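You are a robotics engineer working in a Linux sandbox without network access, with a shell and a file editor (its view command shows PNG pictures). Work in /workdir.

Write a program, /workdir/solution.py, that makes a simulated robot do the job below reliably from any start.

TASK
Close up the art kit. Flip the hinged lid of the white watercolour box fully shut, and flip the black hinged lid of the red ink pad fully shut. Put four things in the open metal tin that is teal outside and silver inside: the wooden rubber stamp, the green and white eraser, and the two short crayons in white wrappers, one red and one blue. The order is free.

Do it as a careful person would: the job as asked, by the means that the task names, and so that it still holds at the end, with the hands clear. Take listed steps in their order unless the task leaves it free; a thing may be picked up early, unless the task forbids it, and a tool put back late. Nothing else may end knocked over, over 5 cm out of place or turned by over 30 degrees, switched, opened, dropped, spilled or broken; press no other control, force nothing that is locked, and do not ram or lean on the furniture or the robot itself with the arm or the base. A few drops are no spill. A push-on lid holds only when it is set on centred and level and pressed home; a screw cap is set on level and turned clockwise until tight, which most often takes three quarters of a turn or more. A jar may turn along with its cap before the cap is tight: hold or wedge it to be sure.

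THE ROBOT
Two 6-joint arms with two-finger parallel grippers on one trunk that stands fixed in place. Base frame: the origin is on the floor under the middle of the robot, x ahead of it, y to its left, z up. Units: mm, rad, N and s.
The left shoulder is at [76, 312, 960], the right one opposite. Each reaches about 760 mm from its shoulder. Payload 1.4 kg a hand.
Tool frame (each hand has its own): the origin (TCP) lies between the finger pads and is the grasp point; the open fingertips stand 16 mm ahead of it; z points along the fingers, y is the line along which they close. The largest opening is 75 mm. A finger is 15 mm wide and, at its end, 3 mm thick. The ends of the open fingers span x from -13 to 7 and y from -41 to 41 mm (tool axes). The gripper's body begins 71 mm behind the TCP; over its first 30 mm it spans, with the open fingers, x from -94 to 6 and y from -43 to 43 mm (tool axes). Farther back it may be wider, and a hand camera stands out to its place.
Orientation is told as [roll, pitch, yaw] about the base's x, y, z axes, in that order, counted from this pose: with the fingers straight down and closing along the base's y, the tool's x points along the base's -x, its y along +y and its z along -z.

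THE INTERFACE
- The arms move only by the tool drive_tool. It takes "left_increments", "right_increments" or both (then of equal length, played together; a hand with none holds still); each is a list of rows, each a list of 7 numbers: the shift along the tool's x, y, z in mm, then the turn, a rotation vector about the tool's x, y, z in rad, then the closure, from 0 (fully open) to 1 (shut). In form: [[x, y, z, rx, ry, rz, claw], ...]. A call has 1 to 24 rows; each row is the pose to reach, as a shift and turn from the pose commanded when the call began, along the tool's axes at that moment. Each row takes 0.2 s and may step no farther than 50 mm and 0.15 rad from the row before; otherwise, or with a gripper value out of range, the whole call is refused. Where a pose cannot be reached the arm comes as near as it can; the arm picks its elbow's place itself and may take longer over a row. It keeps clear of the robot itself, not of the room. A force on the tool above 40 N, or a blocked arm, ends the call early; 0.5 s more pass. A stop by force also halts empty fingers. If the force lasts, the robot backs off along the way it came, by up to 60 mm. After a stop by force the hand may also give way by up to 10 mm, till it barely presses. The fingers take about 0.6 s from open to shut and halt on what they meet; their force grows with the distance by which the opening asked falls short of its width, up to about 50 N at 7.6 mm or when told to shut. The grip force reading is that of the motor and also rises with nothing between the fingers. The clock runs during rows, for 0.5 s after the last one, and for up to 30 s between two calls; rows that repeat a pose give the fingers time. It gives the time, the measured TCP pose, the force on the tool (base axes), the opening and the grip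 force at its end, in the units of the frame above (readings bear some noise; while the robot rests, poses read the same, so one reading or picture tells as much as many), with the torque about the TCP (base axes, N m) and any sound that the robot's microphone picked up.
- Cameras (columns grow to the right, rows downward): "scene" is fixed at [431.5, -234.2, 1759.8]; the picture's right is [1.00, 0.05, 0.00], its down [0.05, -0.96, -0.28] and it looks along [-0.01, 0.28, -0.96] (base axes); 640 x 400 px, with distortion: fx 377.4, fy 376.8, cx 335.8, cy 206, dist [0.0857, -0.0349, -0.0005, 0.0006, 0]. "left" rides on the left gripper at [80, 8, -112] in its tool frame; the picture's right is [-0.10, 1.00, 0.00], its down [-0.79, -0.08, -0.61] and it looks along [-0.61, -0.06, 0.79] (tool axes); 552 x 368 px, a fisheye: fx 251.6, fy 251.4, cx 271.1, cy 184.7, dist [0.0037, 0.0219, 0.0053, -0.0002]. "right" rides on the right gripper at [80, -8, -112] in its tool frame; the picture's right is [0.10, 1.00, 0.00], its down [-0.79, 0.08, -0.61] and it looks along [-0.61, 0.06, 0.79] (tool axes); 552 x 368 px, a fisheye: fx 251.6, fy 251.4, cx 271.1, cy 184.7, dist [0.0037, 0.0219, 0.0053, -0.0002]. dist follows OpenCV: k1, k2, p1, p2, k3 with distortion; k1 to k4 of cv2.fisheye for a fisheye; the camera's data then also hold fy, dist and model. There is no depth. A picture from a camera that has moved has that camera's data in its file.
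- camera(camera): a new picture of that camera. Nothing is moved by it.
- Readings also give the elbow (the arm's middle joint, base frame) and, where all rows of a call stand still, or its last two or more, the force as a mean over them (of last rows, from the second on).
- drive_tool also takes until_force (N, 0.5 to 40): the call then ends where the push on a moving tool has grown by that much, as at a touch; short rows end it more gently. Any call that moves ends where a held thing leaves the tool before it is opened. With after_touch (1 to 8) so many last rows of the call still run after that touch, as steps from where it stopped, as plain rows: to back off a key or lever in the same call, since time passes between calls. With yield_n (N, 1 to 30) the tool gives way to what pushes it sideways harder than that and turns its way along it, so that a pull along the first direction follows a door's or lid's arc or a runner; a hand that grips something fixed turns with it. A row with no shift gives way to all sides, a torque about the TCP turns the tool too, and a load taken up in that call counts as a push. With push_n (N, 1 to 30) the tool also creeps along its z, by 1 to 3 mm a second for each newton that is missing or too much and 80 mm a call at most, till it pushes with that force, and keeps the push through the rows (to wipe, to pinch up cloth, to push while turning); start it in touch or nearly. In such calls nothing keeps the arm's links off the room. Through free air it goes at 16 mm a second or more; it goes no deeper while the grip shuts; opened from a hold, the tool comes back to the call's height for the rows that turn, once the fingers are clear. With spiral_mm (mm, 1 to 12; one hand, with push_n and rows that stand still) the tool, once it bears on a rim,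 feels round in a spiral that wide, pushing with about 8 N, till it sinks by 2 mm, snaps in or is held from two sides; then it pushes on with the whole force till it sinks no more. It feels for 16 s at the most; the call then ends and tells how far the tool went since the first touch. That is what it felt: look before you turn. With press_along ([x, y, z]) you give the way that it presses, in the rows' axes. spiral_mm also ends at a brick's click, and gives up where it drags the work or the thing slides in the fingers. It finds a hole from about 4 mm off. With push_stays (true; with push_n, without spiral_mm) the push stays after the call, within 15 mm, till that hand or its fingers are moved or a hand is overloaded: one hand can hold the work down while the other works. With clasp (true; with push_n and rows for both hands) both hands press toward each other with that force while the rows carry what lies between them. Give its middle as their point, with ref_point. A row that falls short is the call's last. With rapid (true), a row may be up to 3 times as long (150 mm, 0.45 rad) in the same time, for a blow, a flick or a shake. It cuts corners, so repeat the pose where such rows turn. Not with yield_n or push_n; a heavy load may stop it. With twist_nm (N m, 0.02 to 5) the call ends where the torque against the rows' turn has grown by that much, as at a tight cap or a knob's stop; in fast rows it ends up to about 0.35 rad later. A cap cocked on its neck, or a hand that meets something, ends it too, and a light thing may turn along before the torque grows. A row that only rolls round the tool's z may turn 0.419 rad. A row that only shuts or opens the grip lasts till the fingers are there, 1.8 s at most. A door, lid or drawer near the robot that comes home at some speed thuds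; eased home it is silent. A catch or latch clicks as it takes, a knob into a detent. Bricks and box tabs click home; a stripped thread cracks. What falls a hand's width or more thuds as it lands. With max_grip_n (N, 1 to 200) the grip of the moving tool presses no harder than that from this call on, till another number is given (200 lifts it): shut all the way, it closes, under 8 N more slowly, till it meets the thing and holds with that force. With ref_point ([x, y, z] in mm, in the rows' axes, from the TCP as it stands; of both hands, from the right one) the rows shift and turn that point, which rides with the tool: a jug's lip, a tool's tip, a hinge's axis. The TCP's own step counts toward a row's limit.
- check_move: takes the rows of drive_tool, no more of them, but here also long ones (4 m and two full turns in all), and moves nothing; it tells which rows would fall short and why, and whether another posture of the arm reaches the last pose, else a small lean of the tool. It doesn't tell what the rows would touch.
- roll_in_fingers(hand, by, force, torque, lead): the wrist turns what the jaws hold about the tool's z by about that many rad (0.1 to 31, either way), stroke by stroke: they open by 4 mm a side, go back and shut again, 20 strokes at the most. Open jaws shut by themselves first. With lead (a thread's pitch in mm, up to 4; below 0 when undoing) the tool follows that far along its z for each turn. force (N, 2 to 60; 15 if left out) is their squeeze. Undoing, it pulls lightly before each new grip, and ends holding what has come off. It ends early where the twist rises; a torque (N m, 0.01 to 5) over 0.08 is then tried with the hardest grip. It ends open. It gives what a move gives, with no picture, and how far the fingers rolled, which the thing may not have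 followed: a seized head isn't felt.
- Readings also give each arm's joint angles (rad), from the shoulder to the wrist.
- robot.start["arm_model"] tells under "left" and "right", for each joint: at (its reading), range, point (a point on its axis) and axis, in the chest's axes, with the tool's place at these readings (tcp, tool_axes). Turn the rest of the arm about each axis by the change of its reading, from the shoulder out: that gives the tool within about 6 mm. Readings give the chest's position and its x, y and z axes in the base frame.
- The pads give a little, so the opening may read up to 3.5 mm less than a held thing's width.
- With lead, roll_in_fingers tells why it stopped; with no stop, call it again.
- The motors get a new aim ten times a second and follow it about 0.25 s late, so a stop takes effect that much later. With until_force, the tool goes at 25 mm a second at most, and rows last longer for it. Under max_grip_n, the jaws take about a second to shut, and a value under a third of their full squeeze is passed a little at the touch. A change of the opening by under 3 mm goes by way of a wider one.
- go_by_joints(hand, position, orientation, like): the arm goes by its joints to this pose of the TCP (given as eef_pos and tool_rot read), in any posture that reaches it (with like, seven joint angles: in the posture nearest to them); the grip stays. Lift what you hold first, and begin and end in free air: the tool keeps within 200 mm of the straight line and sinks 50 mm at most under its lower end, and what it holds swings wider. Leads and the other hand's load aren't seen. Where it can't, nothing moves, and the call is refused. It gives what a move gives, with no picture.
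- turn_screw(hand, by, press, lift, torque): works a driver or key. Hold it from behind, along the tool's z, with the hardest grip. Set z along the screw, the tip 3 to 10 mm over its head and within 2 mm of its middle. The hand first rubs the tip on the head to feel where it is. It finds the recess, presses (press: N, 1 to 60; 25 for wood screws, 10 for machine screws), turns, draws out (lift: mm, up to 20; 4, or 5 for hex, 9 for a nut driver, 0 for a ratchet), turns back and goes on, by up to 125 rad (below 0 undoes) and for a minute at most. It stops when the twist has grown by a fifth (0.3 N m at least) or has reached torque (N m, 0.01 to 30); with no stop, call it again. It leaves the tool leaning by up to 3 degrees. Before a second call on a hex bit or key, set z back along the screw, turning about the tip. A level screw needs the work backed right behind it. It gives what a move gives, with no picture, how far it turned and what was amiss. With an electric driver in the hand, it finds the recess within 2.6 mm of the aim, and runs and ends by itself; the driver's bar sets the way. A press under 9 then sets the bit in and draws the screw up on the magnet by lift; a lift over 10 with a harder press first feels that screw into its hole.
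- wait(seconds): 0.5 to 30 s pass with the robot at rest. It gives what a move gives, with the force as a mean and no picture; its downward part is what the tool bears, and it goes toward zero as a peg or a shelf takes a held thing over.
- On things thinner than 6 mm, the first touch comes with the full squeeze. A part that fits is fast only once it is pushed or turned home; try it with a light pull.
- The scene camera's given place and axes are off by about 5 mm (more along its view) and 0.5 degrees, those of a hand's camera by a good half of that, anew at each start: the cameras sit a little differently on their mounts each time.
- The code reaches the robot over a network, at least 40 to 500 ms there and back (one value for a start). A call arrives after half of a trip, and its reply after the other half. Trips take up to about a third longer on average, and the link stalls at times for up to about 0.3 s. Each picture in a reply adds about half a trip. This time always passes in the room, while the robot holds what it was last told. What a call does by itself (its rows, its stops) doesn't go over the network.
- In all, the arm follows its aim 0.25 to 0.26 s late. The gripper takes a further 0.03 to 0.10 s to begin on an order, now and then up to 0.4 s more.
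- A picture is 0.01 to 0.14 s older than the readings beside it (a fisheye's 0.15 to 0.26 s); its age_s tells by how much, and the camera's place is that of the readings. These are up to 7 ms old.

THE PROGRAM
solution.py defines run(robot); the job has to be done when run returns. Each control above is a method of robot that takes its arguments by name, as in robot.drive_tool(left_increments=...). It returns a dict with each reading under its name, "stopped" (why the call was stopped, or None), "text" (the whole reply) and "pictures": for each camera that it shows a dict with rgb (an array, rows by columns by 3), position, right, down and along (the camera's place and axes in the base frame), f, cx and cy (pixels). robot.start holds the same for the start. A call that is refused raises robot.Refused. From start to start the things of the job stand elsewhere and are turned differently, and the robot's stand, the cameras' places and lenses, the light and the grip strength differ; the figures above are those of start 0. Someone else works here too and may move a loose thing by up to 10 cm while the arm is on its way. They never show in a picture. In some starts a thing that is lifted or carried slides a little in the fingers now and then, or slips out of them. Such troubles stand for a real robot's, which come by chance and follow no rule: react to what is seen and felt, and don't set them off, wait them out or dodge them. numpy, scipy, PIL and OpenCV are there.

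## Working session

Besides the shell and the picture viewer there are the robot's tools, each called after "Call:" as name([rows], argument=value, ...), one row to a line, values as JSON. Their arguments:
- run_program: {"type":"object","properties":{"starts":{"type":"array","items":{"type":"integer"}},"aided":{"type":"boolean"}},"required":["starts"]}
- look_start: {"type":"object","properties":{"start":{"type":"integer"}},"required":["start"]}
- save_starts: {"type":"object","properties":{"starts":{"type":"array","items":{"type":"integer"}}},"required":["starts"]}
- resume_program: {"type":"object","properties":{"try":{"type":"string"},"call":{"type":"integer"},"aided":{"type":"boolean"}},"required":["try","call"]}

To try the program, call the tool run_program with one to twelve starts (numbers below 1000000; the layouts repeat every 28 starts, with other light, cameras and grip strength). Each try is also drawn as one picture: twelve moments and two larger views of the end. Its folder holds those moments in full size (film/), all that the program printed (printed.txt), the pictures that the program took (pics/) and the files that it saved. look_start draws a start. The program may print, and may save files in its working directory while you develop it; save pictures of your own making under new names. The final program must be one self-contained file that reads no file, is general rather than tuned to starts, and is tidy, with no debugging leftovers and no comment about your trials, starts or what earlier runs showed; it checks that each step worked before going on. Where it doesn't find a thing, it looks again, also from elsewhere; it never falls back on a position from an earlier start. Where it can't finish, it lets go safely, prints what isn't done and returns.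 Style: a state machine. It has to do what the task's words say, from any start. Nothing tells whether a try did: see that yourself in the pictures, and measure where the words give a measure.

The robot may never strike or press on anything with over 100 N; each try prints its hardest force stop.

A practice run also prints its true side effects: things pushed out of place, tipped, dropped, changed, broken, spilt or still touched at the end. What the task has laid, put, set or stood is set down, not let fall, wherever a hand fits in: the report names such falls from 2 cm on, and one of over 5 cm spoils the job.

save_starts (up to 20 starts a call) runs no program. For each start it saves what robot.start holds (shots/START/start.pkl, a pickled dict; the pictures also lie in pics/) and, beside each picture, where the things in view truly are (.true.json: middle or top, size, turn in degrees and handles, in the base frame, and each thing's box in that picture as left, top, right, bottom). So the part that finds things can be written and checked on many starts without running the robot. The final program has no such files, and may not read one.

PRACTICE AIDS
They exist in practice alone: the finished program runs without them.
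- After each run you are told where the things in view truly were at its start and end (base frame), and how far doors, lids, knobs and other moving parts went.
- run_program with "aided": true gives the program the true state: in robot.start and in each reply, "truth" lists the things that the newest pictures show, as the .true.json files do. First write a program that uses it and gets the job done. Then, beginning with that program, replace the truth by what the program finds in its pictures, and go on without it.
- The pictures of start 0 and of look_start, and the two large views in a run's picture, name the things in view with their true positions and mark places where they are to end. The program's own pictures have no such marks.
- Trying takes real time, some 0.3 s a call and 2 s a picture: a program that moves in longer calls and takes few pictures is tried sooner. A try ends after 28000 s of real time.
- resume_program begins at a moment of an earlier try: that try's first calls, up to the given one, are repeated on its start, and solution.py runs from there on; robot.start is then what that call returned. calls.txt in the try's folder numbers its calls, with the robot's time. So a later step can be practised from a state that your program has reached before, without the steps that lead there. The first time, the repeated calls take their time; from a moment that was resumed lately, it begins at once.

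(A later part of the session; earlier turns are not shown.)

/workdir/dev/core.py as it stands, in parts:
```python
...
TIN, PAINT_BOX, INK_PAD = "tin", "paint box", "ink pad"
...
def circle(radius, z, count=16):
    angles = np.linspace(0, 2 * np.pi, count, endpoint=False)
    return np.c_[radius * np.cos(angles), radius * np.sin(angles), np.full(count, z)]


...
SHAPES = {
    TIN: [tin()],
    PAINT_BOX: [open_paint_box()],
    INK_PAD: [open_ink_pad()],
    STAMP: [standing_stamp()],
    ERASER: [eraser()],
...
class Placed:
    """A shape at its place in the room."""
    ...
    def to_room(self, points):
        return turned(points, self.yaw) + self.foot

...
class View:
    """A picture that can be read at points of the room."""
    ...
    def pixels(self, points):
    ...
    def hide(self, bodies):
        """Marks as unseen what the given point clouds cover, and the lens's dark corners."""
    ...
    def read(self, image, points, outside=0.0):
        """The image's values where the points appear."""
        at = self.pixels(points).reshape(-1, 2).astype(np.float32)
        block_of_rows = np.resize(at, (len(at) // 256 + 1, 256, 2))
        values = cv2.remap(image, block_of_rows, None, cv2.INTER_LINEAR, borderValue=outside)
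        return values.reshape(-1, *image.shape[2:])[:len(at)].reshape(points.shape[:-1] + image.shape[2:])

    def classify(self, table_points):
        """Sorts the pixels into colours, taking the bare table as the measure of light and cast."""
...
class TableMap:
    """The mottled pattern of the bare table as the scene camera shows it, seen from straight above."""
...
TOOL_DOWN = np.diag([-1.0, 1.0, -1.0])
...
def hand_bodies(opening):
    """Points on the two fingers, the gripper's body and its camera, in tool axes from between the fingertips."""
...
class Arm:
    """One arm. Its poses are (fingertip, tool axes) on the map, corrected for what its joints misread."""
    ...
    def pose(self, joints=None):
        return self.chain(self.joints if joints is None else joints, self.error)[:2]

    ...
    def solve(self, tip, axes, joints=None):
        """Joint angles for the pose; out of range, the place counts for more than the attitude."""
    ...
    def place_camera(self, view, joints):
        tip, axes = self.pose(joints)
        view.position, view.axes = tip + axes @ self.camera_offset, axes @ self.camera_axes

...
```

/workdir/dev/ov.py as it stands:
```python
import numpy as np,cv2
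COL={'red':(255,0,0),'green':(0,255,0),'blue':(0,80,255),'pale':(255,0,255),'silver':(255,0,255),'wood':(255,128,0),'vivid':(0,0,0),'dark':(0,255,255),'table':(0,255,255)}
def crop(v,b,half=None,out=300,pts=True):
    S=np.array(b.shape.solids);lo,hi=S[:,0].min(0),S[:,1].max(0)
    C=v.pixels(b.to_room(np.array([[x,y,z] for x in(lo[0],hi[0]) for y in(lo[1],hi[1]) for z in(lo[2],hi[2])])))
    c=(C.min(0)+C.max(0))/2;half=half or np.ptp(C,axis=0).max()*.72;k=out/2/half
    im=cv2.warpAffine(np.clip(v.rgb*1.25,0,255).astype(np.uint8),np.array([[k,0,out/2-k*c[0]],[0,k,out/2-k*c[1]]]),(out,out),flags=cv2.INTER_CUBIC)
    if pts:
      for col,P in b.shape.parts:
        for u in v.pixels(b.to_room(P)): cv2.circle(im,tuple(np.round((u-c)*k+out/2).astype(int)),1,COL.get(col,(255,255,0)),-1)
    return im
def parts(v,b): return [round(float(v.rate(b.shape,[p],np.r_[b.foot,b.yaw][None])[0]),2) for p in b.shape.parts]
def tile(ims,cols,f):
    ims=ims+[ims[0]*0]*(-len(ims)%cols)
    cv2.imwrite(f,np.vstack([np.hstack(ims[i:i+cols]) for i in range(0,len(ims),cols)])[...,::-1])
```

View /workdir/runs/008_start0/film.png

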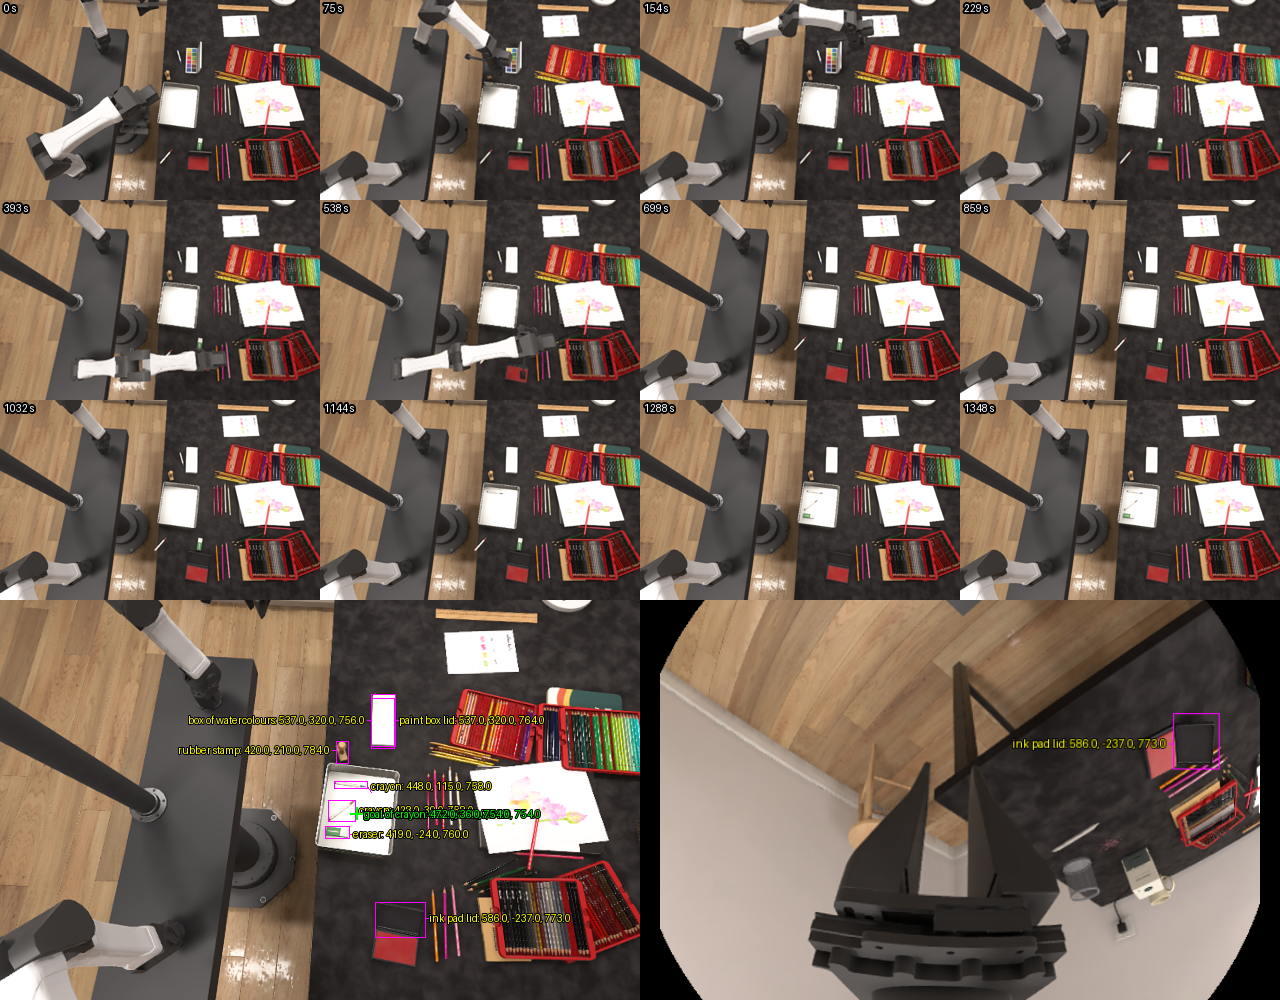

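```bash
cd /workdir; ls -la --time-style=full-iso runs/008_start0 | head; cat > dev/lg.py <<'E'
import sys,pickle,time,os; sys.path.insert(0,'dev')
exec(open('dev/core.py').read())
from ov import *
np.set_printoptions(precision=1,suppress=True,linewidth=220)
class R_: pass
def load(run):
    L=pickle.load(open(f'runs/{run}/log.pkl','rb'));r=R_();r.start=L['start'];L['arms']={s:Arm(r,s) for s in('left','right')}
    L['map']=TableMap(View(L['views'][0]['picture']));return L
def view(L,i):
    d=L['views'][i];v=View(d['picture'])
    if d['cam']=='scene': TableMap(v);return v
    a=L['arms'][d['cam']];a.error=d['error'];a.place_camera(v,d['joints']);tip,axes=a.pose(d['joints'])
    v.hide([b@axes.T+tip for b in hand_bodies(d['opening'])[:3]]);v.classify(L['map'].bare_points);return v
def full(v,things=()):
    im=np.clip(v.rgb*1.2,0,255).astype(np.uint8)
    cs,_=cv2.findContours(v.clear.astype(np.uint8),cv2.RETR_LIST,cv2.CHAIN_APPROX_NONE);cv2.drawContours(im,cs,-1,(0,160,0),1)
    for b in things:
      for col,P in b.shape.parts:
        for u in v.pixels(b.to_room(P)): cv2.circle(im,tuple(np.round(u).astype(int)),2,COL.get(col,(255,255,0)),-1)
    return im
E
cat > dev/v1.py <<'E'
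from lg import *
L=load('008_start0');V=L['views']
print([(i,d['n'],d['cam'][0],d['state'][:6],d['name'][:3] if d['name'] else '') for i,d in enumerate(V) if d['state'] in('view_box','check_lid','set_down','search')])
tin_=Placed(SHAPES[TIN][0],np.array([474.6,38.4,750]),np.radians(85));ims=[]
c=[i for i,d in enumerate(V) if d['state']=='carry']
for i in (c[0],c[5],c[9],c[-1]):
    v=view(L,i);ims.append(full(v,[tin_]));print(parts(v,tin_))
ink=Placed(SHAPES[INK_PAD][0],np.array([584,-252,750.]),0)
for i in [i for i,d in enumerate(V) if d['state']=='view_box' and d['name']==INK_PAD][:2]:
    v=view(L,i);ims.append(full(v,[ink]));print(parts(v,ink),parts(v,Placed(ink.shape,ink.foot,np.pi)))
for i in [i for i,d in enumerate(V) if d['state']=='set_down']: ims.append(full(view(L,i)))
tile(ims,3,'dev/m1.png')
E
python3 dev/v1.py; grep -n -A12 "view_box ink" runs/008_start0/printed.txt | head -40 | cut -c1-170
```

```text
total 89436
drwxr-xr-x 4 agent agent     4096 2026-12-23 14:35:31.221882139 +0000 .
drwxr-xr-x 9 agent agent     4096 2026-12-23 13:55:30.713989943 +0000 ..
-rw-r--r-- 1 agent agent    13378 1970-01-01 00:00:00.000000000 +0000 calls.txt
drwxr-xr-x 2 agent agent     4096 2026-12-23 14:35:31.145882142 +0000 film
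-rw-r--r-- 1 agent agent  1611255 1970-01-01 00:00:00.000000000 +0000 film.png
-rw-r--r-- 1 agent agent 89836741 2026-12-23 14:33:47.617886791 +0000 log.pkl
drwxr-xr-x 2 agent agent    12288 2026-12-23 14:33:44.650139401 +0000 pics
-rw-r--r-- 1 agent agent    35981 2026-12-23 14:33:47.505886796 +0000 printed.txt
-rw-r--r-- 1 agent agent    53152 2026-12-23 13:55:30.721285201 +0000 solution.py
[(19, 72, 'l', 'view_b', 'pai'), (20, 81, 'l', 'check_', 'pai'), (39, 160, 'r', 'view_b', 'ink'), (41, 173, 'r', 'view_b', 'ink'), (43, 186, 'r', 'view_b', 'ink'), (112, 497, 'l', 'set_do', 'blu'), (114, 502, 'r', 'view_b', 'ink'), (116, 515, 'r', 'view_b', 'ink'), (118, 528, 'r', 'view_b', 'ink'), (123, 562, 'r', 'set_do', 'era'), (128, 589, 'r', 'set_do', 'red')]
[0.7, 1.0, 0.94, 0.87, 0.85, 0.91]
[0.53, 1.0, 0.99, 0.74, 0.85, 0.68]
[0.85, 1.0, 0.76, 1.0, 0.94, 0.96]
[0.68, 0.87, 0.96, 0.89, 0.97, 0.83]
[1.0, 1.0, 0.43, 1.0] [1.0, 1.0, 0.5, 0.99]
[1.0, 0.77, 0.5, 1.0] [1.0, 0.92, 0.5, 1.0]
165:[158] t=345 cpu=76 view_box ink pad 
166-  look#160 r tip [ 545.1 -347.3  869.5] moved [ 5.9 11.5  2.9] [1.8 0.3 0.4] servo [-2.5  2.  -1.4] (235, 0.6, True) 
167-    ink pad r25 0.91 [ 586.7 -253.8  750. ] 182 true-diff [6.7 2.2] -178 tilt 0
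168-[160] t=352 cpu=78 flip_lid ink pad 
169-  touch -10.1 short 6.9 xy [2.  0.5] F [1.8, 0.5, 4.3]
170-ink pad: the fingers came to rest -10 mm from the shut lid's height
171-[168] t=368 cpu=78 recover ink pad 
172-[168] t=368 cpu=78 survey ink pad 
173-    ink pad r25 1.00 [ 586.7 -250.8  750. ] 180 
174-[171] t=373 cpu=80 choose ink pad 
175:[171] t=373 cpu=81 view_box ink pad 
176-  look#173 r tip [ 544.2 -362.8  867.7] moved [-0.  -0.   0.1] [ 0.   0.1 -0. ] servo [ 0.4 -1.9 -0.4] (210, 0.6, True) 
177-    ink pad r25 0.90 [ 589.  -254.2  750. ] 182 true-diff [8.  1.8] -178 tilt 0
178-[173] t=379 cpu=82 flip_lid ink pad 
179-  touch -9.9 short 7.1 xy [ 1.  -0.4] F [-1.4, -0.4, 3.3]
180-ink pad: the fingers came to rest -10 mm from the shut lid's height
181-[181] t=395 cpu=83 recover ink pad 
182-[181] t=395 cpu=83 survey ink pad 
183-    ink pad r25 1.00 [ 588.3 -250.7  750. ] 180 
184-[184] t=400 cpu=84 choose ink pad 
185:[184] t=400 cpu=84 view_box ink pad 
186-  look#186 r tip [ 547.4 -361.8  868.9] moved [ 0.4 -0.2 -0.5] [-0.1 -0.  -0. ] servo [ 1.7 -1.   1.3] (219, 0.6, True) 
187-    ink pad r25 0.90 [ 590.9 -254.1  750. ] 182 true-diff [7.9 1.9] -178 tilt 0
188-[186] t=405 cpu=85 flip_lid ink pad 
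189-  touch -10.5 short 6.5 xy [2. 2.] F [-3.2, -0.6, 3.6]
190-ink pad: the fingers came to rest -10 mm from the shut lid's height
191-[194] t=421 cpu=86 recover ink pad 
192-[194] t=421 cpu=86 survey ink pad 
193-    ink pad r25 1.00 [ 590.4 -250.4  750. ] 180 
194-[197] t=426 cpu=87 choose eraser 
195-[197] t=426 cpu=88 view_thing eraser 
196-  look#200 r tip [ 592.  -190.5  852.6] moved [-14.3  -5.1  -9.9] [-1.1  2.1  0.3] servo [-3.2 -2.5 -2.9] (228, 0.6, True) 
197-    eraser r25 NOT FOUND 0.00
--
472:[500] t=1083 cpu=234 view_box ink pad 
473-  look#502 r tip [ 526.5 -403.2  868.7] moved [ 2.6  2.2 -0.4] [ 1.  -0.1 -0.8] servo [ 3.5 -1.5  1.1] (211, 0.6, True) 
474-    ink pad r25 0.99 [ 578.1 -300.7  750. ] 352 true-diff [6.1 5.3] 0 tilt 0
475-[502] t=1090 cpu=235 flip_lid ink pad 
476-  touch -11.6 short 5.4 xy [-0.2 -0.5] F [-5.3, 0.9, 3.7]
477-ink pad: the fingers came to rest -12 mm from the shut lid's height
```

View /workdir/dev/m1.png

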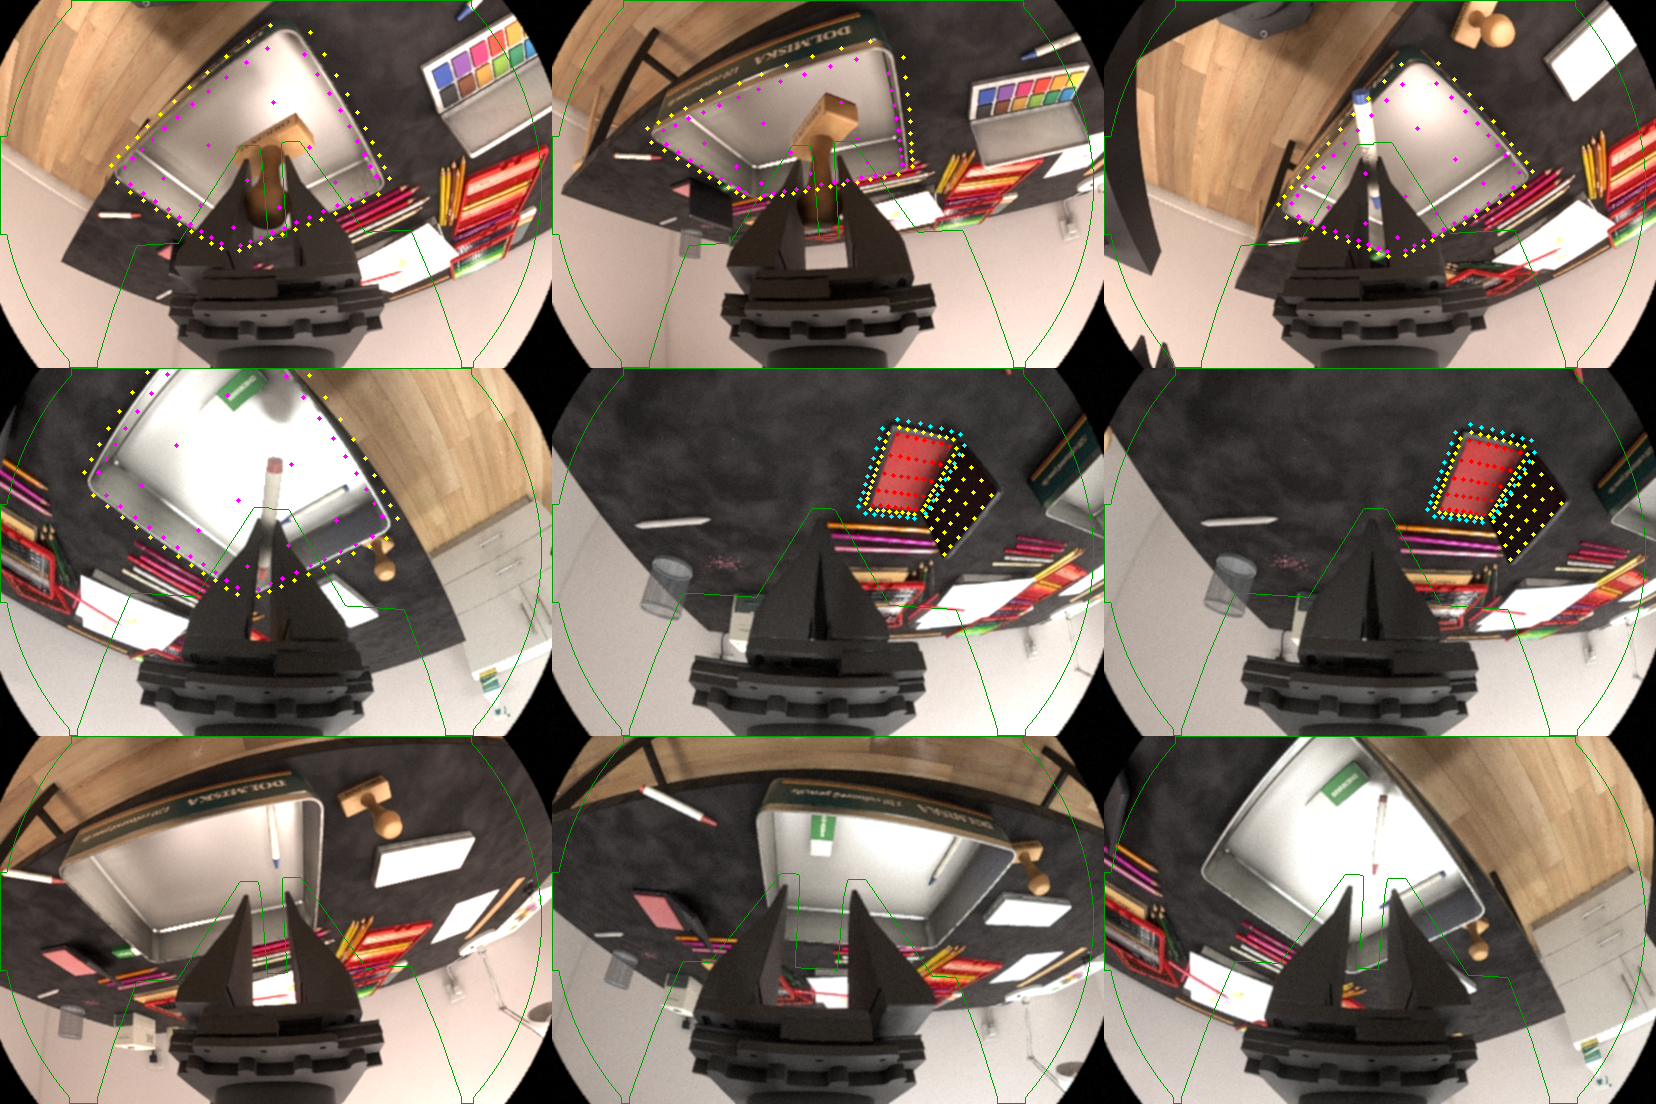

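```bash
cd /workdir; sed -n '194,260p;455,530p' runs/008_start0/printed.txt | cut -c1-170
```

```text
[197] t=426 cpu=87 choose eraser 
[197] t=426 cpu=88 view_thing eraser 
  look#200 r tip [ 592.  -190.5  852.6] moved [-14.3  -5.1  -9.9] [-1.1  2.1  0.3] servo [-3.2 -2.5 -2.9] (228, 0.6, True) 
    eraser r25 NOT FOUND 0.00
    eraser r130 NOT FOUND 0.00
eraser: no longer where it was
[200] t=435 cpu=89 recover eraser 
[200] t=435 cpu=89 survey eraser 
[204] t=446 cpu=90 choose eraser 
[204] t=446 cpu=91 view_thing eraser 
  look#207 r tip [ 599.7 -160.9  883.2] moved [13.1 -2.3 10.1] [-0.2 -2.3 -0.2] servo [-2.4  1.3  5.5] (299, 0.6, True) 
    eraser r25 1.00 [ 590.7 -157.8  750. ] 82 true-diff [3.7 5.2] 0 tilt 0
  look#209 r tip [ 590.3 -152.4  806.1] moved [0.1 0.7 0.2] [ 0.  -0.1 -0. ] servo [-0.8  2.6  0.7] (215, 0.4, True) 
    eraser r25 1.00 [ 590.8 -157.   750. ] 82 true-diff [3.8 6. ] 0 tilt 0
[209] t=459 cpu=95 grip eraser [  2.    0.  -97.7] [ 2.  -0.   0.2] 50
  touch -5.9 short 11.1 xy [0.6 1.6] F [2.7, 0.2, 5.7]
  fingers 0 -> 21.4 19.1 N z 743.9
[216] t=472 cpu=95 carry eraser open 21.4
  look#220 r tip [427.4 -13.3 865.8] moved [ 4.4  3.1 -1.3] [0.3 0.3 0. ] servo [ 0.2  2.4 -0.7] (232, 0.6, True) 
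    tin r25 NOT FOUND 0.00
    tin r130 0.83 [460.5  20.6 750. ] 353 true-diff [-10.5 -13.4] -92 tilt 0
  look#222 r tip [391.2 -19.5 864.5] moved [-0.8 -1.4 -0.5] [-0.1 -0.   0.3] servo [-1.5 -0.7 -3. ] (219, 0.6, True) 
    tin r25 NOT FOUND 0.00
    tin r130 0.83 [472.7  37.1 750. ] 267 true-diff [1.7 3.1] -178 tilt 0
  look#224 r tip [424.2 -16.2 865.7] moved [-1.3  1.4  0.6] [0.1 0.1 0.1] servo [ 2.4  4.2 -2.9] (230, 0.7, True) 
    tin r25 NOT FOUND 0.00
    tin r130 0.82 [461.7  20.8 750. ] 173 true-diff [ -9.3 -13.2] 88 tilt 0
eraser: the tin does not stay in place
[224] t=488 cpu=101 recover eraser 
  touch -6.7 short 4.3 xy [1.9 2.9] F [11.4, 1.3, 2.8]
  fingers 50 -> 50.3 0.0 N z 745.3
[230] t=503 cpu=101 survey eraser 
    tin r25 0.98 [474.3  38.5 750. ] 85 
    ink pad r25 0.76 [ 594.5 -282.2  750. ] 293 
    eraser r25 0.96 [ 590.6 -158.9  750. ] 82 true-diff [3.6 5.1] -0 tilt 0
[234] t=510 cpu=103 choose eraser 
[234] t=510 cpu=104 view_thing eraser 
  look#237 r tip [ 596.  -183.6  864.1] moved [-13.1  -1.4  -5.4] [-0.6  1.6 -0.2] servo [-0.6  2.1  0.4] (295, 0.6, True) 
    eraser r25 0.95 [ 591.  -158.7  750. ] 82 true-diff [4.  5.3] 0 tilt 0
  look#239 r tip [ 596.1 -153.9  822.2] moved [2.1 3.1 5.9] [ 0.3 -0.8  0.2] servo [3.  1.4 9. ] (242, 0.6, True) 
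    eraser r25 0.99 [ 591.1 -157.7  750. ] 82 true-diff [4.1 6.3] -0 tilt 0
[239] t=524 cpu=108 grip eraser [-20.    0.   81.6] [0.4 0.  2.4] 50
  touch -4.7 short 0.3 xy [0.5 0.7] F [3.1, 2.1, 1.2]
  fingers 0 -> 21.4 18.7 N z 747.3
[244] t=536 cpu=108 carry eraser open 21.4
  look#247 r tip [452.5  -4.8 867.7] moved [10.3 -1.4  0.3] [ 0.4 -0.2 -0.3] servo [ 1.5  0.1 -0.7] (161, 0.8, True) 
    tin r25 0.86 [487.6  17.1 750. ] 174 true-diff [ 16.6 -16.9] 89 tilt 0
  look#249 r tip [440.4  -7.9 866.4] moved [0.4 0.3 0.2] [ 0.  -0.   0.1] servo [ 0.1 -0.7 -1.8] (159, 0.8, True) 
    tin r25 0.84 [471.7  -2.1 750. ] 266 true-diff [  0.7 -36.1] -179 tilt 0
  look#251 r tip [422.5 -58.5 867. ] moved [ 0.8  1.2 -0. ] [ 0.3 -0.4  0.5] servo [-1.1 -1.1 -1. ] (219, 0.7, True) 
    tin r25 0.86 [487.   -3.1 750. ] 177 true-diff [ 16.  -37.1] 92 tilt 0
eraser: the tin does not stay in place
[251] t=548 cpu=112 recover eraser 
  touch -6.0 short 5.0 xy [-0.2  0.4] F [9.4, 1.7, 5.1]
  fingers 50 -> 50.2 0.0 N z 747.1
[257] t=562 cpu=112 survey eraser 
eraser: row 2 steps farther than a row can; nothing moved
[259] t=569 cpu=113 recover eraser 
[259] t=569 cpu=113 survey eraser 
    tin r25 0.82 [471.4  12.9 750. ] 87 
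    ink pad r25 1.00 [ 577.7 -300.6  750. ] 172 
[262] t=574 cpu=114 choose red crayon 
[262] t=574 cpu=116 view_thing red crayon 
  look#265 r tip [ 407.1 -246.3  867.7] moved [-1.3  0.6 -0.8] [ 0.4  0.4 -0.6] servo [2.6 0.6 0.6] (252, 0.4, True) 
    red crayon r25 1.00 [ 421.4 -229.5  750. ] 51 true-diff [4.4 4.5] -0 tilt 0
  look#267 r tip [ 422.5 -228.2  807.3] moved [1.  0.3 1.1] [-0.1 -0.1 -0. ] servo [0.4 1.4 0. ] (144, 0.4, True) 
    red crayon r25 1.00 [ 421.4 -229.6  750. ] 51 true-diff [4.4 4.4] -0 tilt 0
[481] t=1047 cpu=227 grip blue crayon [-20.    8.  -74.1] [-21.8   0.6   4.5] 24
  touch 0.8 short 5.8 xy [0.2 0.3] F [-1.8, 0.5, 6.7]
  fingers 0 -> 6.8 34.4 N z 754.4
[486] t=1057 cpu=227 carry blue crayon open 6.8
  look#489 l tip [425.6 116.9 867.7] moved [-6.4  0.4 -2.4] [ 0.7  0.5 -0.1] servo [ 2.4 -1.9  2. ] (230, 0.5, True) 
    tin r25 0.91 [474.2  40.9 750. ] 84 true-diff [3.2 6.9] -1 tilt 0
[489] t=1064 cpu=229 set_down blue crayon open 6.8
  touch 0.2 short 5.2 xy [-0.8  0.9] F [-0.7, -1.6, 4.4]
  fingers 22 -> 21.8 0.0 N z 759.8
  look#497 l tip [406.4 102.9 869.4] moved [-0.2 -0.1 -0.7] [ 0.   0.1 -0.1] servo [-1.5 -0.6  2.1] (223, 0.5, True) 
    blue crayon r25 NOT FOUND 0.00
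    blue crayon r130 0.75 [527.4 112.8 754. ] 181 true-diff [78.4  0.8] -173 tilt 93
[497] t=1076 cpu=230 survey blue crayon 
    tin r25 0.99 [476.6  34.3 750. ] 86 
    blue crayon r25 NOT FOUND 0.00
    blue crayon rNone NOT FOUND 0.00
[500] t=1083 cpu=233 choose ink pad 
[500] t=1083 cpu=234 view_box ink pad 
  look#502 r tip [ 526.5 -403.2  868.7] moved [ 2.6  2.2 -0.4] [ 1.  -0.1 -0.8] servo [ 3.5 -1.5  1.1] (211, 0.6, True) 
    ink pad r25 0.99 [ 578.1 -300.7  750. ] 352 true-diff [6.1 5.3] 0 tilt 0
[502] t=1090 cpu=235 flip_lid ink pad 
  touch -11.6 short 5.4 xy [-0.2 -0.5] F [-5.3, 0.9, 3.7]
ink pad: the fingers came to rest -12 mm from the shut lid's height
[510] t=1107 cpu=236 recover ink pad 
[510] t=1107 cpu=236 survey ink pad 
    blue crayon r25 NOT FOUND 0.00
    blue crayon rNone NOT FOUND 0.00
    ink pad r25 1.00 [ 578.  -302.8  750. ] 352 
[513] t=1112 cpu=240 choose ink pad 
[513] t=1112 cpu=241 view_box ink pad 
  look#515 r tip [ 551.2 -187.3  870.3] moved [ 1.6 -1.3  2.4] [-0.6 -0.2  0.2] servo [-0.3  2.2 -0.1] (384, 0.7, True) 
    ink pad r25 1.00 [ 578.3 -301.3  750. ] 172 true-diff [5.3 4.7] 179 tilt 0
[515] t=1121 cpu=242 flip_lid ink pad 
  touch -9.5 short 7.5 xy [ 3.  -0.5] F [-1.9, 0.6, 3.9]
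ink pad: the fingers came to rest -10 mm from the shut lid's height
[523] t=1138 cpu=242 recover ink pad 
[523] t=1138 cpu=242 survey ink pad 
    blue crayon r25 NOT FOUND 0.00
    blue crayon rNone NOT FOUND 0.58
    ink pad r25 1.00 [ 580.  -300.5  750. ] 173 
[526] t=1144 cpu=247 choose ink pad 
[526] t=1144 cpu=247 view_box ink pad 
  look#528 r tip [ 524.5 -403.6  869.6] moved [-0.2  0.8  0.2] [ 0.5 -0.1 -0.1] servo [ 1.5 -0.4  1.5] (222, 0.5, True) 
    ink pad r25 0.99 [ 580.2 -300.3  750. ] 353 true-diff [6.2 5.7] 0 tilt 0
[528] t=1152 cpu=249 flip_lid ink pad 
  touch -9.1 short 7.9 xy [ 2.8 -1.2] F [0.4, 0.4, 2.8]
ink pad: the fingers came to rest -9 mm from the shut lid's height
[536] t=1169 cpu=249 recover ink pad 
[536] t=1169 cpu=249 survey ink pad 
    blue crayon r25 NOT FOUND 0.00
    blue crayon rNone NOT FOUND 0.63
    ink pad r25 1.00 [ 582.2 -303.1  750. ] 353 
[539] t=1174 cpu=252 choose eraser 
[539] t=1174 cpu=253 view_thing eraser 
  look#542 r tip [ 588.  -177.4  843.3] moved [-12.3  -3.5 -10.1] [-1.4  2.2  0.2] servo [ -8.5  -1.1 -13.7] (276, 0.6, True) 
    eraser r25 0.98 [ 590.5 -157.8  750. ] 81 true-diff [3.5 4.2] 0 tilt 0
  look#544 r tip [ 589.1 -154.   812.6] moved [-5.2  2.  -0.7] [0.  0.4 0.6] servo [3.8 1.5 5.9] (208, 0.6, True) 
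    eraser r25 0.98 [ 590.8 -156.3  750. ] 81 true-diff [3.8 5.7] 0 tilt 0
[544] t=1191 cpu=257 grip eraser [-20.    0.   81.2] [0.4 0.  2.4] 50
  touch -7.8 short 3.1 xy [ 2.2 -0.1] F [-8.1, -0.9, 0.8]
  fingers 0 -> 21.4 18.5 N z 740.6
[550] t=1203 cpu=257 carry eraser open 21.4
  look#553 r tip [443.5 -17.9 877.5] moved [15.8  4.7 10.3] [ 1.9 -2.4 -0. ] servo [ 0.3 -0.6 -0.9] (226, 0.6, True) 
    tin r25 0.89 [476.9  34.9 750. ] 266 true-diff [4.9 4.9] -180 tilt 0
[553] t=1210 cpu=258 set_down eraser open 21.4
  touch -4.0 short 7.0 xy [-1.  0.] F [-0.7, -0.2, 5.3]
  fingers 36 -> 36.4 0.0 N z 753.6
  look#562 r tip [389.4 -18.1 867.7] moved [ 2.6 -0.7 -1. ] [-0.2  0.  -0.2] servo [1.2 1.2 0.7] (222, 0.7, True) 
    eraser r25 0.93 [430.7 -22.7 754. ] -3 true-diff [10.7  4.3] 2 tilt 0
[562] t=1224 cpu=259 survey eraser 
    tin r25 0.98 [476.8  36.8 750. ] 265 
    blue crayon r25 NOT FOUND 0.00
    blue crayon rNone NOT FOUND 0.00
    eraser r25 0.98 [401.6 -21.7 754. ] 173 true-diff [-18.4   5.3] 178 tilt 0
[565] t=1231 cpu=263 choose red crayon 
[565] t=1231 cpu=264 view_thing red crayon 
```

```bash
cd /workdir; cat > dev/v2.py <<'E'
from lg import *
np.set_printoptions(precision=0,suppress=True,linewidth=220)
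L=load('008_start0');a=L['arms']['right'];print(np.round(a.limits*1000).T)
p,R=a.commanded;a.error=np.zeros(9);VV={d['n']:d for d in L['views'] if d['cam']=='right'}
for n,(k,kw,o) in enumerate(L['replies'],1):
    if k=='drive_tool' and 'right_increments' in kw:
        r=kw['right_increments'][-1];p=p+R@r[:3];R=R@Rotation.from_rotvec(r[3:6]).as_matrix()
        q=np.array(o['right_joint angles'])[a.moving]
        if 186<n<260 or 536<n<556:
            qc=a.solve(p+16*R[:,2],R,q);print(n,'q',q*1000,'cmd-q',(qc-q)*1000,'p',p,'dp',p-o['right_eef_pos'],len(kw['right_increments']),o['right_ft_force'])
    if k=='go_by_joints' and kw['hand']=='right': p=np.array(kw['position']);R=Rotation.from_euler('xyz',kw['orientation']).as_matrix()@TOOL_DOWN;print(n,'gbj',kw,o['right_eef_pos'],o['right_joint angles'])
    if n in VV and (186<=n<260 or 536<n<556): print('      err',VV[n]['error'][:6]*1000,VV[n]['error'][6:])
E
python3 dev/v2.py
```

```text
[[-2583. -1536.    35. -1536.    35. -2059.]
 [ 3019.  2059.  3054.  1536.  3107.  2059.]]
      err [17. 14.  6. 16. 14. 40.] [10. -1.  1.]
187 q [ -93.  887. 1009.  859. 1518. -136.] cmd-q [ 8. 18.  4. -5. 10.  6.] p [ 583. -343.  856.] dp [ -2.   2. -10.] 7 [-0.7, -0.9, 1.5]
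188 q [ -91.  904. 1079.  773. 1518. -136.] cmd-q [ 6. 21. -2. -3. 10.  6.] p [ 583. -343.  831.] dp [ -1.   2. -10.] 4 [-2.3, -1.3, 2.6]
189 q [ 103.  935. 1127.  695. 1588.   42.] cmd-q [ 1. 15.  3. -4.  5.  6.] p [ 581. -247.  807.] dp [-2. -0. -8.] 15 [0.6, -0.5, 1.3]
190 q [ 122.  949. 1131.  682. 1595.   58.] cmd-q [ -0.  16.   3. -10.   4.   6.] p [ 581. -238.  799.] dp [-1. -1. -8.] 2 [-0.7, -0.3, 1.2]
191 q [ 122.  977. 1150.  632. 1595.   59.] cmd-q [ -0.  15.   8. -10.   4.   5.] p [ 581. -238.  781.] dp [-3. -1. -9.] 4 [0.5, -0.5, 1.3]
192 q [ 122.  988. 1161.  611. 1595.   59.] cmd-q [-0. 14.  3. -5.  4.  5.] p [ 581. -238.  775.] dp [-2. -1. -8.] 2 [0.0, 0.9, 2.0]
193 q [ 122.  988. 1162.  600. 1595.   59.] cmd-q [ -0.  24.   8. -10.   4.   5.] p [ 581. -238.  769.] dp [ -4.  -1. -13.] 3 [-3.2, -0.6, 3.6]
194 q [ 122.  923. 1126.  710. 1595.   63.] cmd-q [ -0.  -4. -34.  23.   4.   1.] p [ 586. -238.  832.] dp [ 5. -1. 11.] 5 [-0.7, -0.6, -1.3]
195 q [ 120.  873.  941.  948. 1595.   63.] cmd-q [  2.  -0. -37.  18.   4.   1.] p [ 583. -238.  900.] dp [ 4. -0. 10.] 4 [-1.2, 0.0, -2.8]
196 q [-956. -209. 1895. 1239. 1543. -112.] cmd-q [ -5.  -4. -10.  10.  -4.  -2.] p [ 188. -483. 1009.] dp [-0.  0.  3.] 15 [-0.2, 3.1, -3.6]
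198 q [ 209. 1100.  482. 1260. 1471. -974.] cmd-q [ 10.  56. -81.  60.   8.  11.] p [ 596. -202.  889.] dp [-5.  3. -9.] 20 [-10.9, -3.1, -0.6]
199 q [  216.  1168.   387.  1339.  1400. -1230.] cmd-q [  5.  -3.  13. -18. -10.  -1.] p [ 604. -189.  885.] dp [ 2.  4. -1.] 4 [-7.2, -1.8, -0.4]
      err [24. 33.  2. 41. 24. 40.] [ 4. -6.  1.]
201 q [  216.  1199.   288.  1393.  1391. -1230.] cmd-q [  5. -17.  -8.   0.  -0.  -1.] p [ 605. -189.  907.] dp [ 1.  3. 12.] 3 [1.9, 0.4, -2.5]
202 q [-171.   61. 1826.  990. 1538. -272.] cmd-q [-10.  -6.  -6.   7.   2.   3.] p [ 363. -362.  964.] dp [-1. -3.  3.] 20 [-0.7, 0.8, -2.1]
203 q [-929. -225. 1894. 1223. 1543.  -73.] cmd-q [-3. -8. -6.  2. -7.  3.] p [ 198. -481. 1012.] dp [0. 0. 3.] 15 [2.6, -2.0, -0.1]
205 q [ 161. 1082.  508. 1379. 1510. 1885.] cmd-q [   2.   95. -159.   97.   -5.   -1.] p [ 596. -159.  899.] dp [-2.  1. -8.] 20 [4.8, 0.5, 1.1]
206 q [ 162. 1073.  520. 1386. 1510. 1885.] cmd-q [   1.  104. -171.   90.   -5.   -1.] p [ 596. -159.  899.] dp [ 2.  2. -9.] 1 [-12.4, -1.8, -2.3]
      err [ 20.  25. -15.  26.  34.  39.] [ 8. -6.  2.]
208 q [ 175. 1227.  513. 1346. 1499. 1866.] cmd-q [  0.  51. -86.  41.   5. -12.] p [ 590. -152.  827.] dp [ 2. -0. -4.] 5 [3.8, 0.5, 1.0]
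      err [ 21.  26. -16.  25.  33.  40.] [ 8. -5.  2.]
210 q [ 176. 1232.  552. 1311. 1503. 1859.] cmd-q [ -1.  23. -45.  18.   2.  -7.] p [ 589. -152.  818.] dp [ 2. -0. -0.] 2 [6.2, 0.0, -0.3]
211 q [ 175. 1257.  611. 1225. 1503. 1850.] cmd-q [ 0. 16. -1. -5.  2.  2.] p [ 588. -153.  783.] dp [-1. -0. -8.] 4 [-9.4, -1.5, 0.3]
212 q [ 173. 1276.  642. 1173. 1503. 1852.] cmd-q [ 2. 20.  3. -6.  2.  0.] p [ 587. -153.  763.] dp [ -3.  -0. -11.] 4 [0.5, 0.1, 2.4]
213 q [ 173. 1281.  646. 1162. 1503. 1852.] cmd-q [  2.  22.   7. -11.   2.   0.] p [ 587. -153.  757.] dp [ -4.  -0. -13.] 3 [6.3, 0.1, 3.5]
214 q [ 173. 1279.  654. 1155. 1501. 1852.] cmd-q [  2.  33.   6. -19.   4.   0.] p [ 587. -153.  751.] dp [ -4.  -0. -19.] 3 [2.7, 0.2, 5.7]
215 q [ 175. 1274.  667. 1140. 1497. 1850.] cmd-q [ 0. 38. -7. -4.  8.  2.] p [ 587. -153.  751.] dp [ -4.  -2. -18.] 2 [-12.6, -2.6, 4.9]
216 q [ 175. 1251.  572. 1262. 1501. 1850.] cmd-q [ 0. -5. -9.  9.  4.  2.] p [ 592. -152.  809.] dp [ 1. -0.  5.] 6 [-2.9, -0.9, -1.3]
217 q [ 173. 1159.  401. 1377. 1499. 1866.] cmd-q [-0.  7.  1. 99. -3.  5.] p [ 586. -153.  891.] dp [-23.  -3.  -9.] 7 [-9.2, -1.2, -3.1]
218 q [ 630. 1079.  555. 1464. 1539.   33.] cmd-q [  2. -23.  23.  12.   3.  -5.] p [429. -22. 893.] dp [-5. -3.  6.] 20 [10.9, 7.6, 0.3]
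219 q [ 665. 1068.  576. 1470. 1541.  -51.] cmd-q [ -1. -18.  15.   6.   3. -10.] p [421. -15. 893.] dp [-2. -3.  5.] 2 [1.1, -0.5, -1.3]
      err [ 10.  33. -20.  24.  27.  29.] [9. 1. 4.]
221 q [ 702.  890.  922. 1335. 1546.   28.] cmd-q [  1. -13.  -7.   1.   2.   3.] p [388. -15. 893.] dp [1. 2. 7.] 5 [6.0, 5.2, 0.2]
      err [13. 27. -7. 18. 28. 27.] [10. -1.  3.]
223 q [ 667. 1061.  593. 1471. 1548.  -80.] cmd-q [-8. -8. 21.  5.  3. -9.] p [420. -22. 887.] dp [-1. -6.  0.] 4 [-6.1, -3.6, -1.4]
      err [16. 27. -8. 20. 26. 28.] [10. -0.  4.]
225 q [ 182. 1168.  372. 1370. 1506. 1758.] cmd-q [ -5. -17.  57. 106.  -2.   6.] p [ 577. -152.  890.] dp [-32.  -9. -11.] 20 [-8.7, -0.8, -1.9]
226 q [ 171. 1182.  353. 1367. 1504. 1868.] cmd-q [ -7. -27.  69. 109.  -1.   5.] p [ 585. -159.  890.] dp [-34. -10. -11.] 2 [-9.8, -0.3, -3.6]
227 q [ 169. 1239.  651. 1199. 1508. 1859.] cmd-q [-3.  8. 14. -7.  2. -4.] p [ 586. -159.  782.] dp [-3. -3. -8.] 9 [3.0, 1.8, 0.8]
228 q [ 169. 1257.  693. 1148. 1508. 1859.] cmd-q [-3. 11.  2. -7.  2. -4.] p [ 586. -159.  764.] dp [-1. -3. -7.] 4 [-7.4, -0.9, 1.2]
229 q [ 169. 1257.  698. 1126. 1501. 1859.] cmd-q [-3. 20.  4. -0.  9. -4.] p [ 586. -159.  758.] dp [ -5.  -4. -12.] 2 [11.4, 1.3, 2.8]
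230 q [ 171. 1253.  700. 1124. 1497. 1859.] cmd-q [-5. 24.  2.  2. 13. -4.] p [ 586. -159.  758.] dp [ -5.  -5. -13.] 2 [5.3, 0.6, 0.3]
231 q [ 168. 1117.  487. 1410. 1504. 1866.] cmd-q [ -4.  38. -65.  66.  -1.   7.] p [ 585. -159.  890.] dp [-5. -3. -4.] 7 [-12.2, -1.5, -3.2]
232 q [-965. -227. 1918. 1234. 1531. -103.] cmd-q [  5.   1. -10.   2.  -5.  -0.] p [ 189. -480. 1006.] dp [ 2. -0.  3.] 20 [0.5, 1.0, -2.9]
233 q [-963. -227. 1911. 1241. 1529. -106.] cmd-q [ 3.  1. -3. -5. -3.  3.] p [ 189. -480. 1006.] dp [ 2. -0.  1.] 1 [-0.1, 0.8, -1.3]
235 q [ 220. 1114.  422. 1295. 1468. -946.] cmd-q [ -1.  33. -19.  24.   2.  -0.] p [ 596. -200.  892.] dp [ -5.  -2. -13.] 20 [-1.2, -1.6, 0.5]
236 q [  220.  1154.   386.  1332.  1384. -1210.] cmd-q [ -0.  19.  -7.  13.  -7. -13.] p [ 601. -188.  886.] dp [-3.  0. -8.] 4 [-8.0, -2.3, 1.0]
      err [ 7. 27.  0. 41. 29. 22.] [3. 5. 1.]
238 q [  211.  1248.   389.  1272.  1215. -1220.] cmd-q [ -5.  55. -96.  55.  -6.  -6.] p [ 603. -166.  842.] dp [-0. -2. -4.] 6 [-1.0, -0.9, -0.3]
      err [ 7. 17. -2. 39. 26. 20.] [2. 7. 1.]
240 q [  209.  1344.   367.  1297.  1220. -1201.] cmd-q [ -5.  19. -74.  15.   3.  -0.] p [ 599. -170.  810.] dp [ 9. -1.  9.] 3 [-21.7, -3.3, -1.0]
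241 q [  209.  1318.   485.  1157.  1220. -1199.] cmd-q [ -5. -12.  -6.   9.   2.  -5.] p [ 602. -169.  793.] dp [ 2. -3.  8.] 4 [9.6, 1.9, 0.0]
242 q [  209.  1312.   552.  1089.  1220. -1201.] cmd-q [ -5.  15. -16.  12.   2.  -3.] p [ 600. -169.  768.] dp [-1. -3. -4.] 5 [3.1, 2.1, 1.2]
243 q [  208.  1316.   545.  1098.  1220. -1201.] cmd-q [-4. 11. -9.  3.  2. -3.] p [ 600. -169.  768.] dp [-0. -3. -3.] 2 [7.8, 1.7, 2.4]
244 q [  208.  1300.   464.  1194.  1220. -1203.] cmd-q [ -4.  29. -60.  36.   2.  -0.] p [ 600. -169.  800.] dp [ 1. -2.  1.] 4 [0.9, 0.2, -0.2]
245 q [  209.  1131.   415.  1349.  1222. -1192.] cmd-q [-4.  1. -2. -4.  3. -1.] p [ 592. -171.  898.] dp [ 2. -3.  1.] 6 [0.8, 0.9, -0.8]
246 q [ 641.  651. 1325.  764. 1525.  -70.] cmd-q [  6. -17.  11.  -6.   9.  10.] p [442.  -7. 895.] dp [-1.  1.  5.] 13 [4.7, 2.6, 0.5]
      err [ -8.  29. -24.  41.  20.  12.] [5. 8. 1.]
248 q [ 654.  616. 1386.  752. 1541.  -37.] cmd-q [  5. -19.  10. -11.   6.   5.] p [431.  -9. 895.] dp [-1.  1.  6.] 2 [4.7, 2.1, -0.1]
      err [ -7.  30. -26.  42.  19.  10.] [5. 8. 1.]
250 q [ 616.  471. 1607.  745. 1768.  639.] cmd-q [-3. -9. -4.  3.  7.  8.] p [413. -61. 892.] dp [ 2. -1.  5.] 8 [3.9, 3.9, 1.3]
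      err [ -3.  27. -25.  36.  18.   6.] [ 6.  6. -1.]
252 q [ 616.  469. 1607.  745. 1768.  639.] cmd-q [-3. -7. -4.  3.  7.  8.] p [413. -61. 892.] dp [ 2. -1.  5.] 2 [3.9, 2.9, -0.3]
253 q [  220.  1134.   466.  1340.  1230. -1180.] cmd-q [ -3.  30. -78.  39.  -8.  -7.] p [ 584. -166.  887.] dp [3. 0. 5.] 20 [-10.8, -2.4, -1.6]
254 q [  220.  1262.   583.  1127.  1225. -1189.] cmd-q [-3.  8. -5. -1. -4. -7.] p [ 592. -164.  786.] dp [ 1. -1. -3.] 9 [-7.7, -1.6, 0.0]
255 q [  220.  1274.   627.  1077.  1225. -1190.] cmd-q [-3.  9.  9. -9. -4. -6.] p [ 589. -165.  764.] dp [-2. -1. -7.] 4 [4.8, -0.2, 1.9]
256 q [  220.  1274.   630.  1072.  1225. -1190.] cmd-q [ -3.  16.  17. -22.  -4.  -6.] p [ 589. -165.  758.] dp [ -2.  -2. -12.] 3 [9.4, 1.7, 5.1]
257 q [  220.  1269.   637.  1114.  1206. -1180.] cmd-q [ -3.  21.  10. -64.  15. -16.] p [ 589. -165.  758.] dp [ 10.  -3. -13.] 2 [6.1, 1.5, 5.1]
258 q [  216.  1145.   356.  1363.  1222. -1185.] cmd-q [  1.  25. -14.  21.   2.  -2.] p [ 591. -164.  896.] dp [ -4.  -1. -10.] 6 [-7.2, -1.2, -0.1]
259 q [-508.  932.  501. 1314. 1094. -143.] cmd-q [-3. -9.  5. -7. -4. -5.] p [ 542. -489.  990.] dp [ 0. -2.  4.] 20 [-7.7, 4.7, -3.6]
261 gbj {'hand': 'right', 'position': [193.24700570094925, -483.3599920209674, 1002.2734070041201], 'orientation': [0.006895145259363689, -0.2100404389546311, -0.858656403551125], 'like': [-0.948, -0.194, 0.0, 1.895, 1.216, 1.532, -0.091]} [194.2, -483.6, 1002.2] [-0.946, -0.194, 0.0, 1.895, 1.229, 1.539, -0.087]
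537 q [ -58.  782. 1110.  864. 1581.   33.] cmd-q [ -1. -11. -18.  12.  -4.  -4.] p [ 569. -330.  898.] dp [ 2. -0. 10.] 4 [0.2, 0.7, -3.0]
538 q [-976. -190. 1857. 1257. 1545. -129.] cmd-q [-3.  2. -3. -5. -8. -5.] p [ 189. -492. 1012.] dp [ 1. -2.  0.] 13 [1.5, 0.4, -2.5]
540 q [ -17.  255. 1677.  949. 1522. -445.] cmd-q [ 6.  9. -4. -5. -4. -3.] p [ 423. -314.  940.] dp [ 2.  3. -2.] 20 [-0.9, -1.3, -0.3]
541 q [  243.  1143.   478.  1293.  1403. -1196.] cmd-q [  1.  20. -75.  26.  -9.  -8.] p [ 600. -177.  885.] dp [ 6.  4. 10.] 18 [1.1, 0.3, -0.6]
      err [11. 10.  7. 66. 26. 30.] [11.  3. -7.]
543 q [  215.  1246.   396.  1271.  1218. -1204.] cmd-q [-3. 15.  7. -2. -3. -3.] p [ 600. -164.  835.] dp [ -2.  -2. -10.] 6 [-9.9, -2.3, 1.0]
      err [17. 20.  3. 67. 23. 26.] [ 8.  2. -4.]
545 q [  213.  1304.   382.  1248.  1223. -1190.] cmd-q [ -4. -17.  20. -15.   3.   3.] p [ 605. -166.  823.] dp [ 3. -2.  5.] 2 [6.9, 1.8, -0.3]
546 q [  213.  1293.   492.  1147.  1223. -1196.] cmd-q [ -4.  49. -88.  46.   1.  -1.] p [ 606. -166.  794.] dp [ 2. -1. -3.] 4 [5.7, 1.3, 0.9]
547 q [  211.  1344.   469.  1133.  1223. -1197.] cmd-q [ -2.  33. -65.  32.   0.  -4.] p [ 607. -165.  776.] dp [ 2. -1.  0.] 5 [5.3, 1.7, -0.2]
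548 q [  211.  1347.   461.  1127.  1223. -1197.] cmd-q [ -2.  42. -57.  29.   0.  -5.] p [ 607. -165.  770.] dp [-0. -2. -7.] 3 [-8.1, -0.9, 0.8]
549 q [  211.  1358.   454.  1136.  1220. -1196.] cmd-q [ -2.  31. -50.  20.   3.  -6.] p [ 607. -165.  770.] dp [ 2. -1. -3.] 2 [-7.0, -0.8, 0.9]
550 q [  211.  1393.   325.  1314.  1223. -1197.] cmd-q [ -2. -37. -33. -36.   1.   1.] p [ 607. -165.  815.] dp [21.  4. 29.] 5 [-8.1, -2.3, -2.8]
551 q [  213.  1138.   379.  1351.  1225. -1183.] cmd-q [ -3. -34.  57. -32.   2.   3.] p [ 595. -168.  907.] dp [ 0. -2.  3.] 6 [-4.0, -1.0, -1.7]
552 q [ 670.  597. 1375.  829. 1791.  712.] cmd-q [  4. -17.  10. -11.   2.   2.] p [431. -15. 903.] dp [0. 2. 5.] 20 [3.4, 1.2, -0.8]
      err [  8.  13. -22.  44.  21.  17.] [10.  1. -5.]
554 q [ 686.  675. 1573.  604. 1792.  726.] cmd-q [ 2. 16. -2. -3.  4.  1.] p [413. -21. 811.] dp [-1. -0. -6.] 8 [0.3, -0.7, 1.7]
555 q [ 686.  723. 1607.  522. 1792.  726.] cmd-q [ 2. 16.  0. -4.  4.  1.] p [413. -21. 784.] dp [-1. -0. -7.] 3 [0.8, -0.6, 1.3]
```

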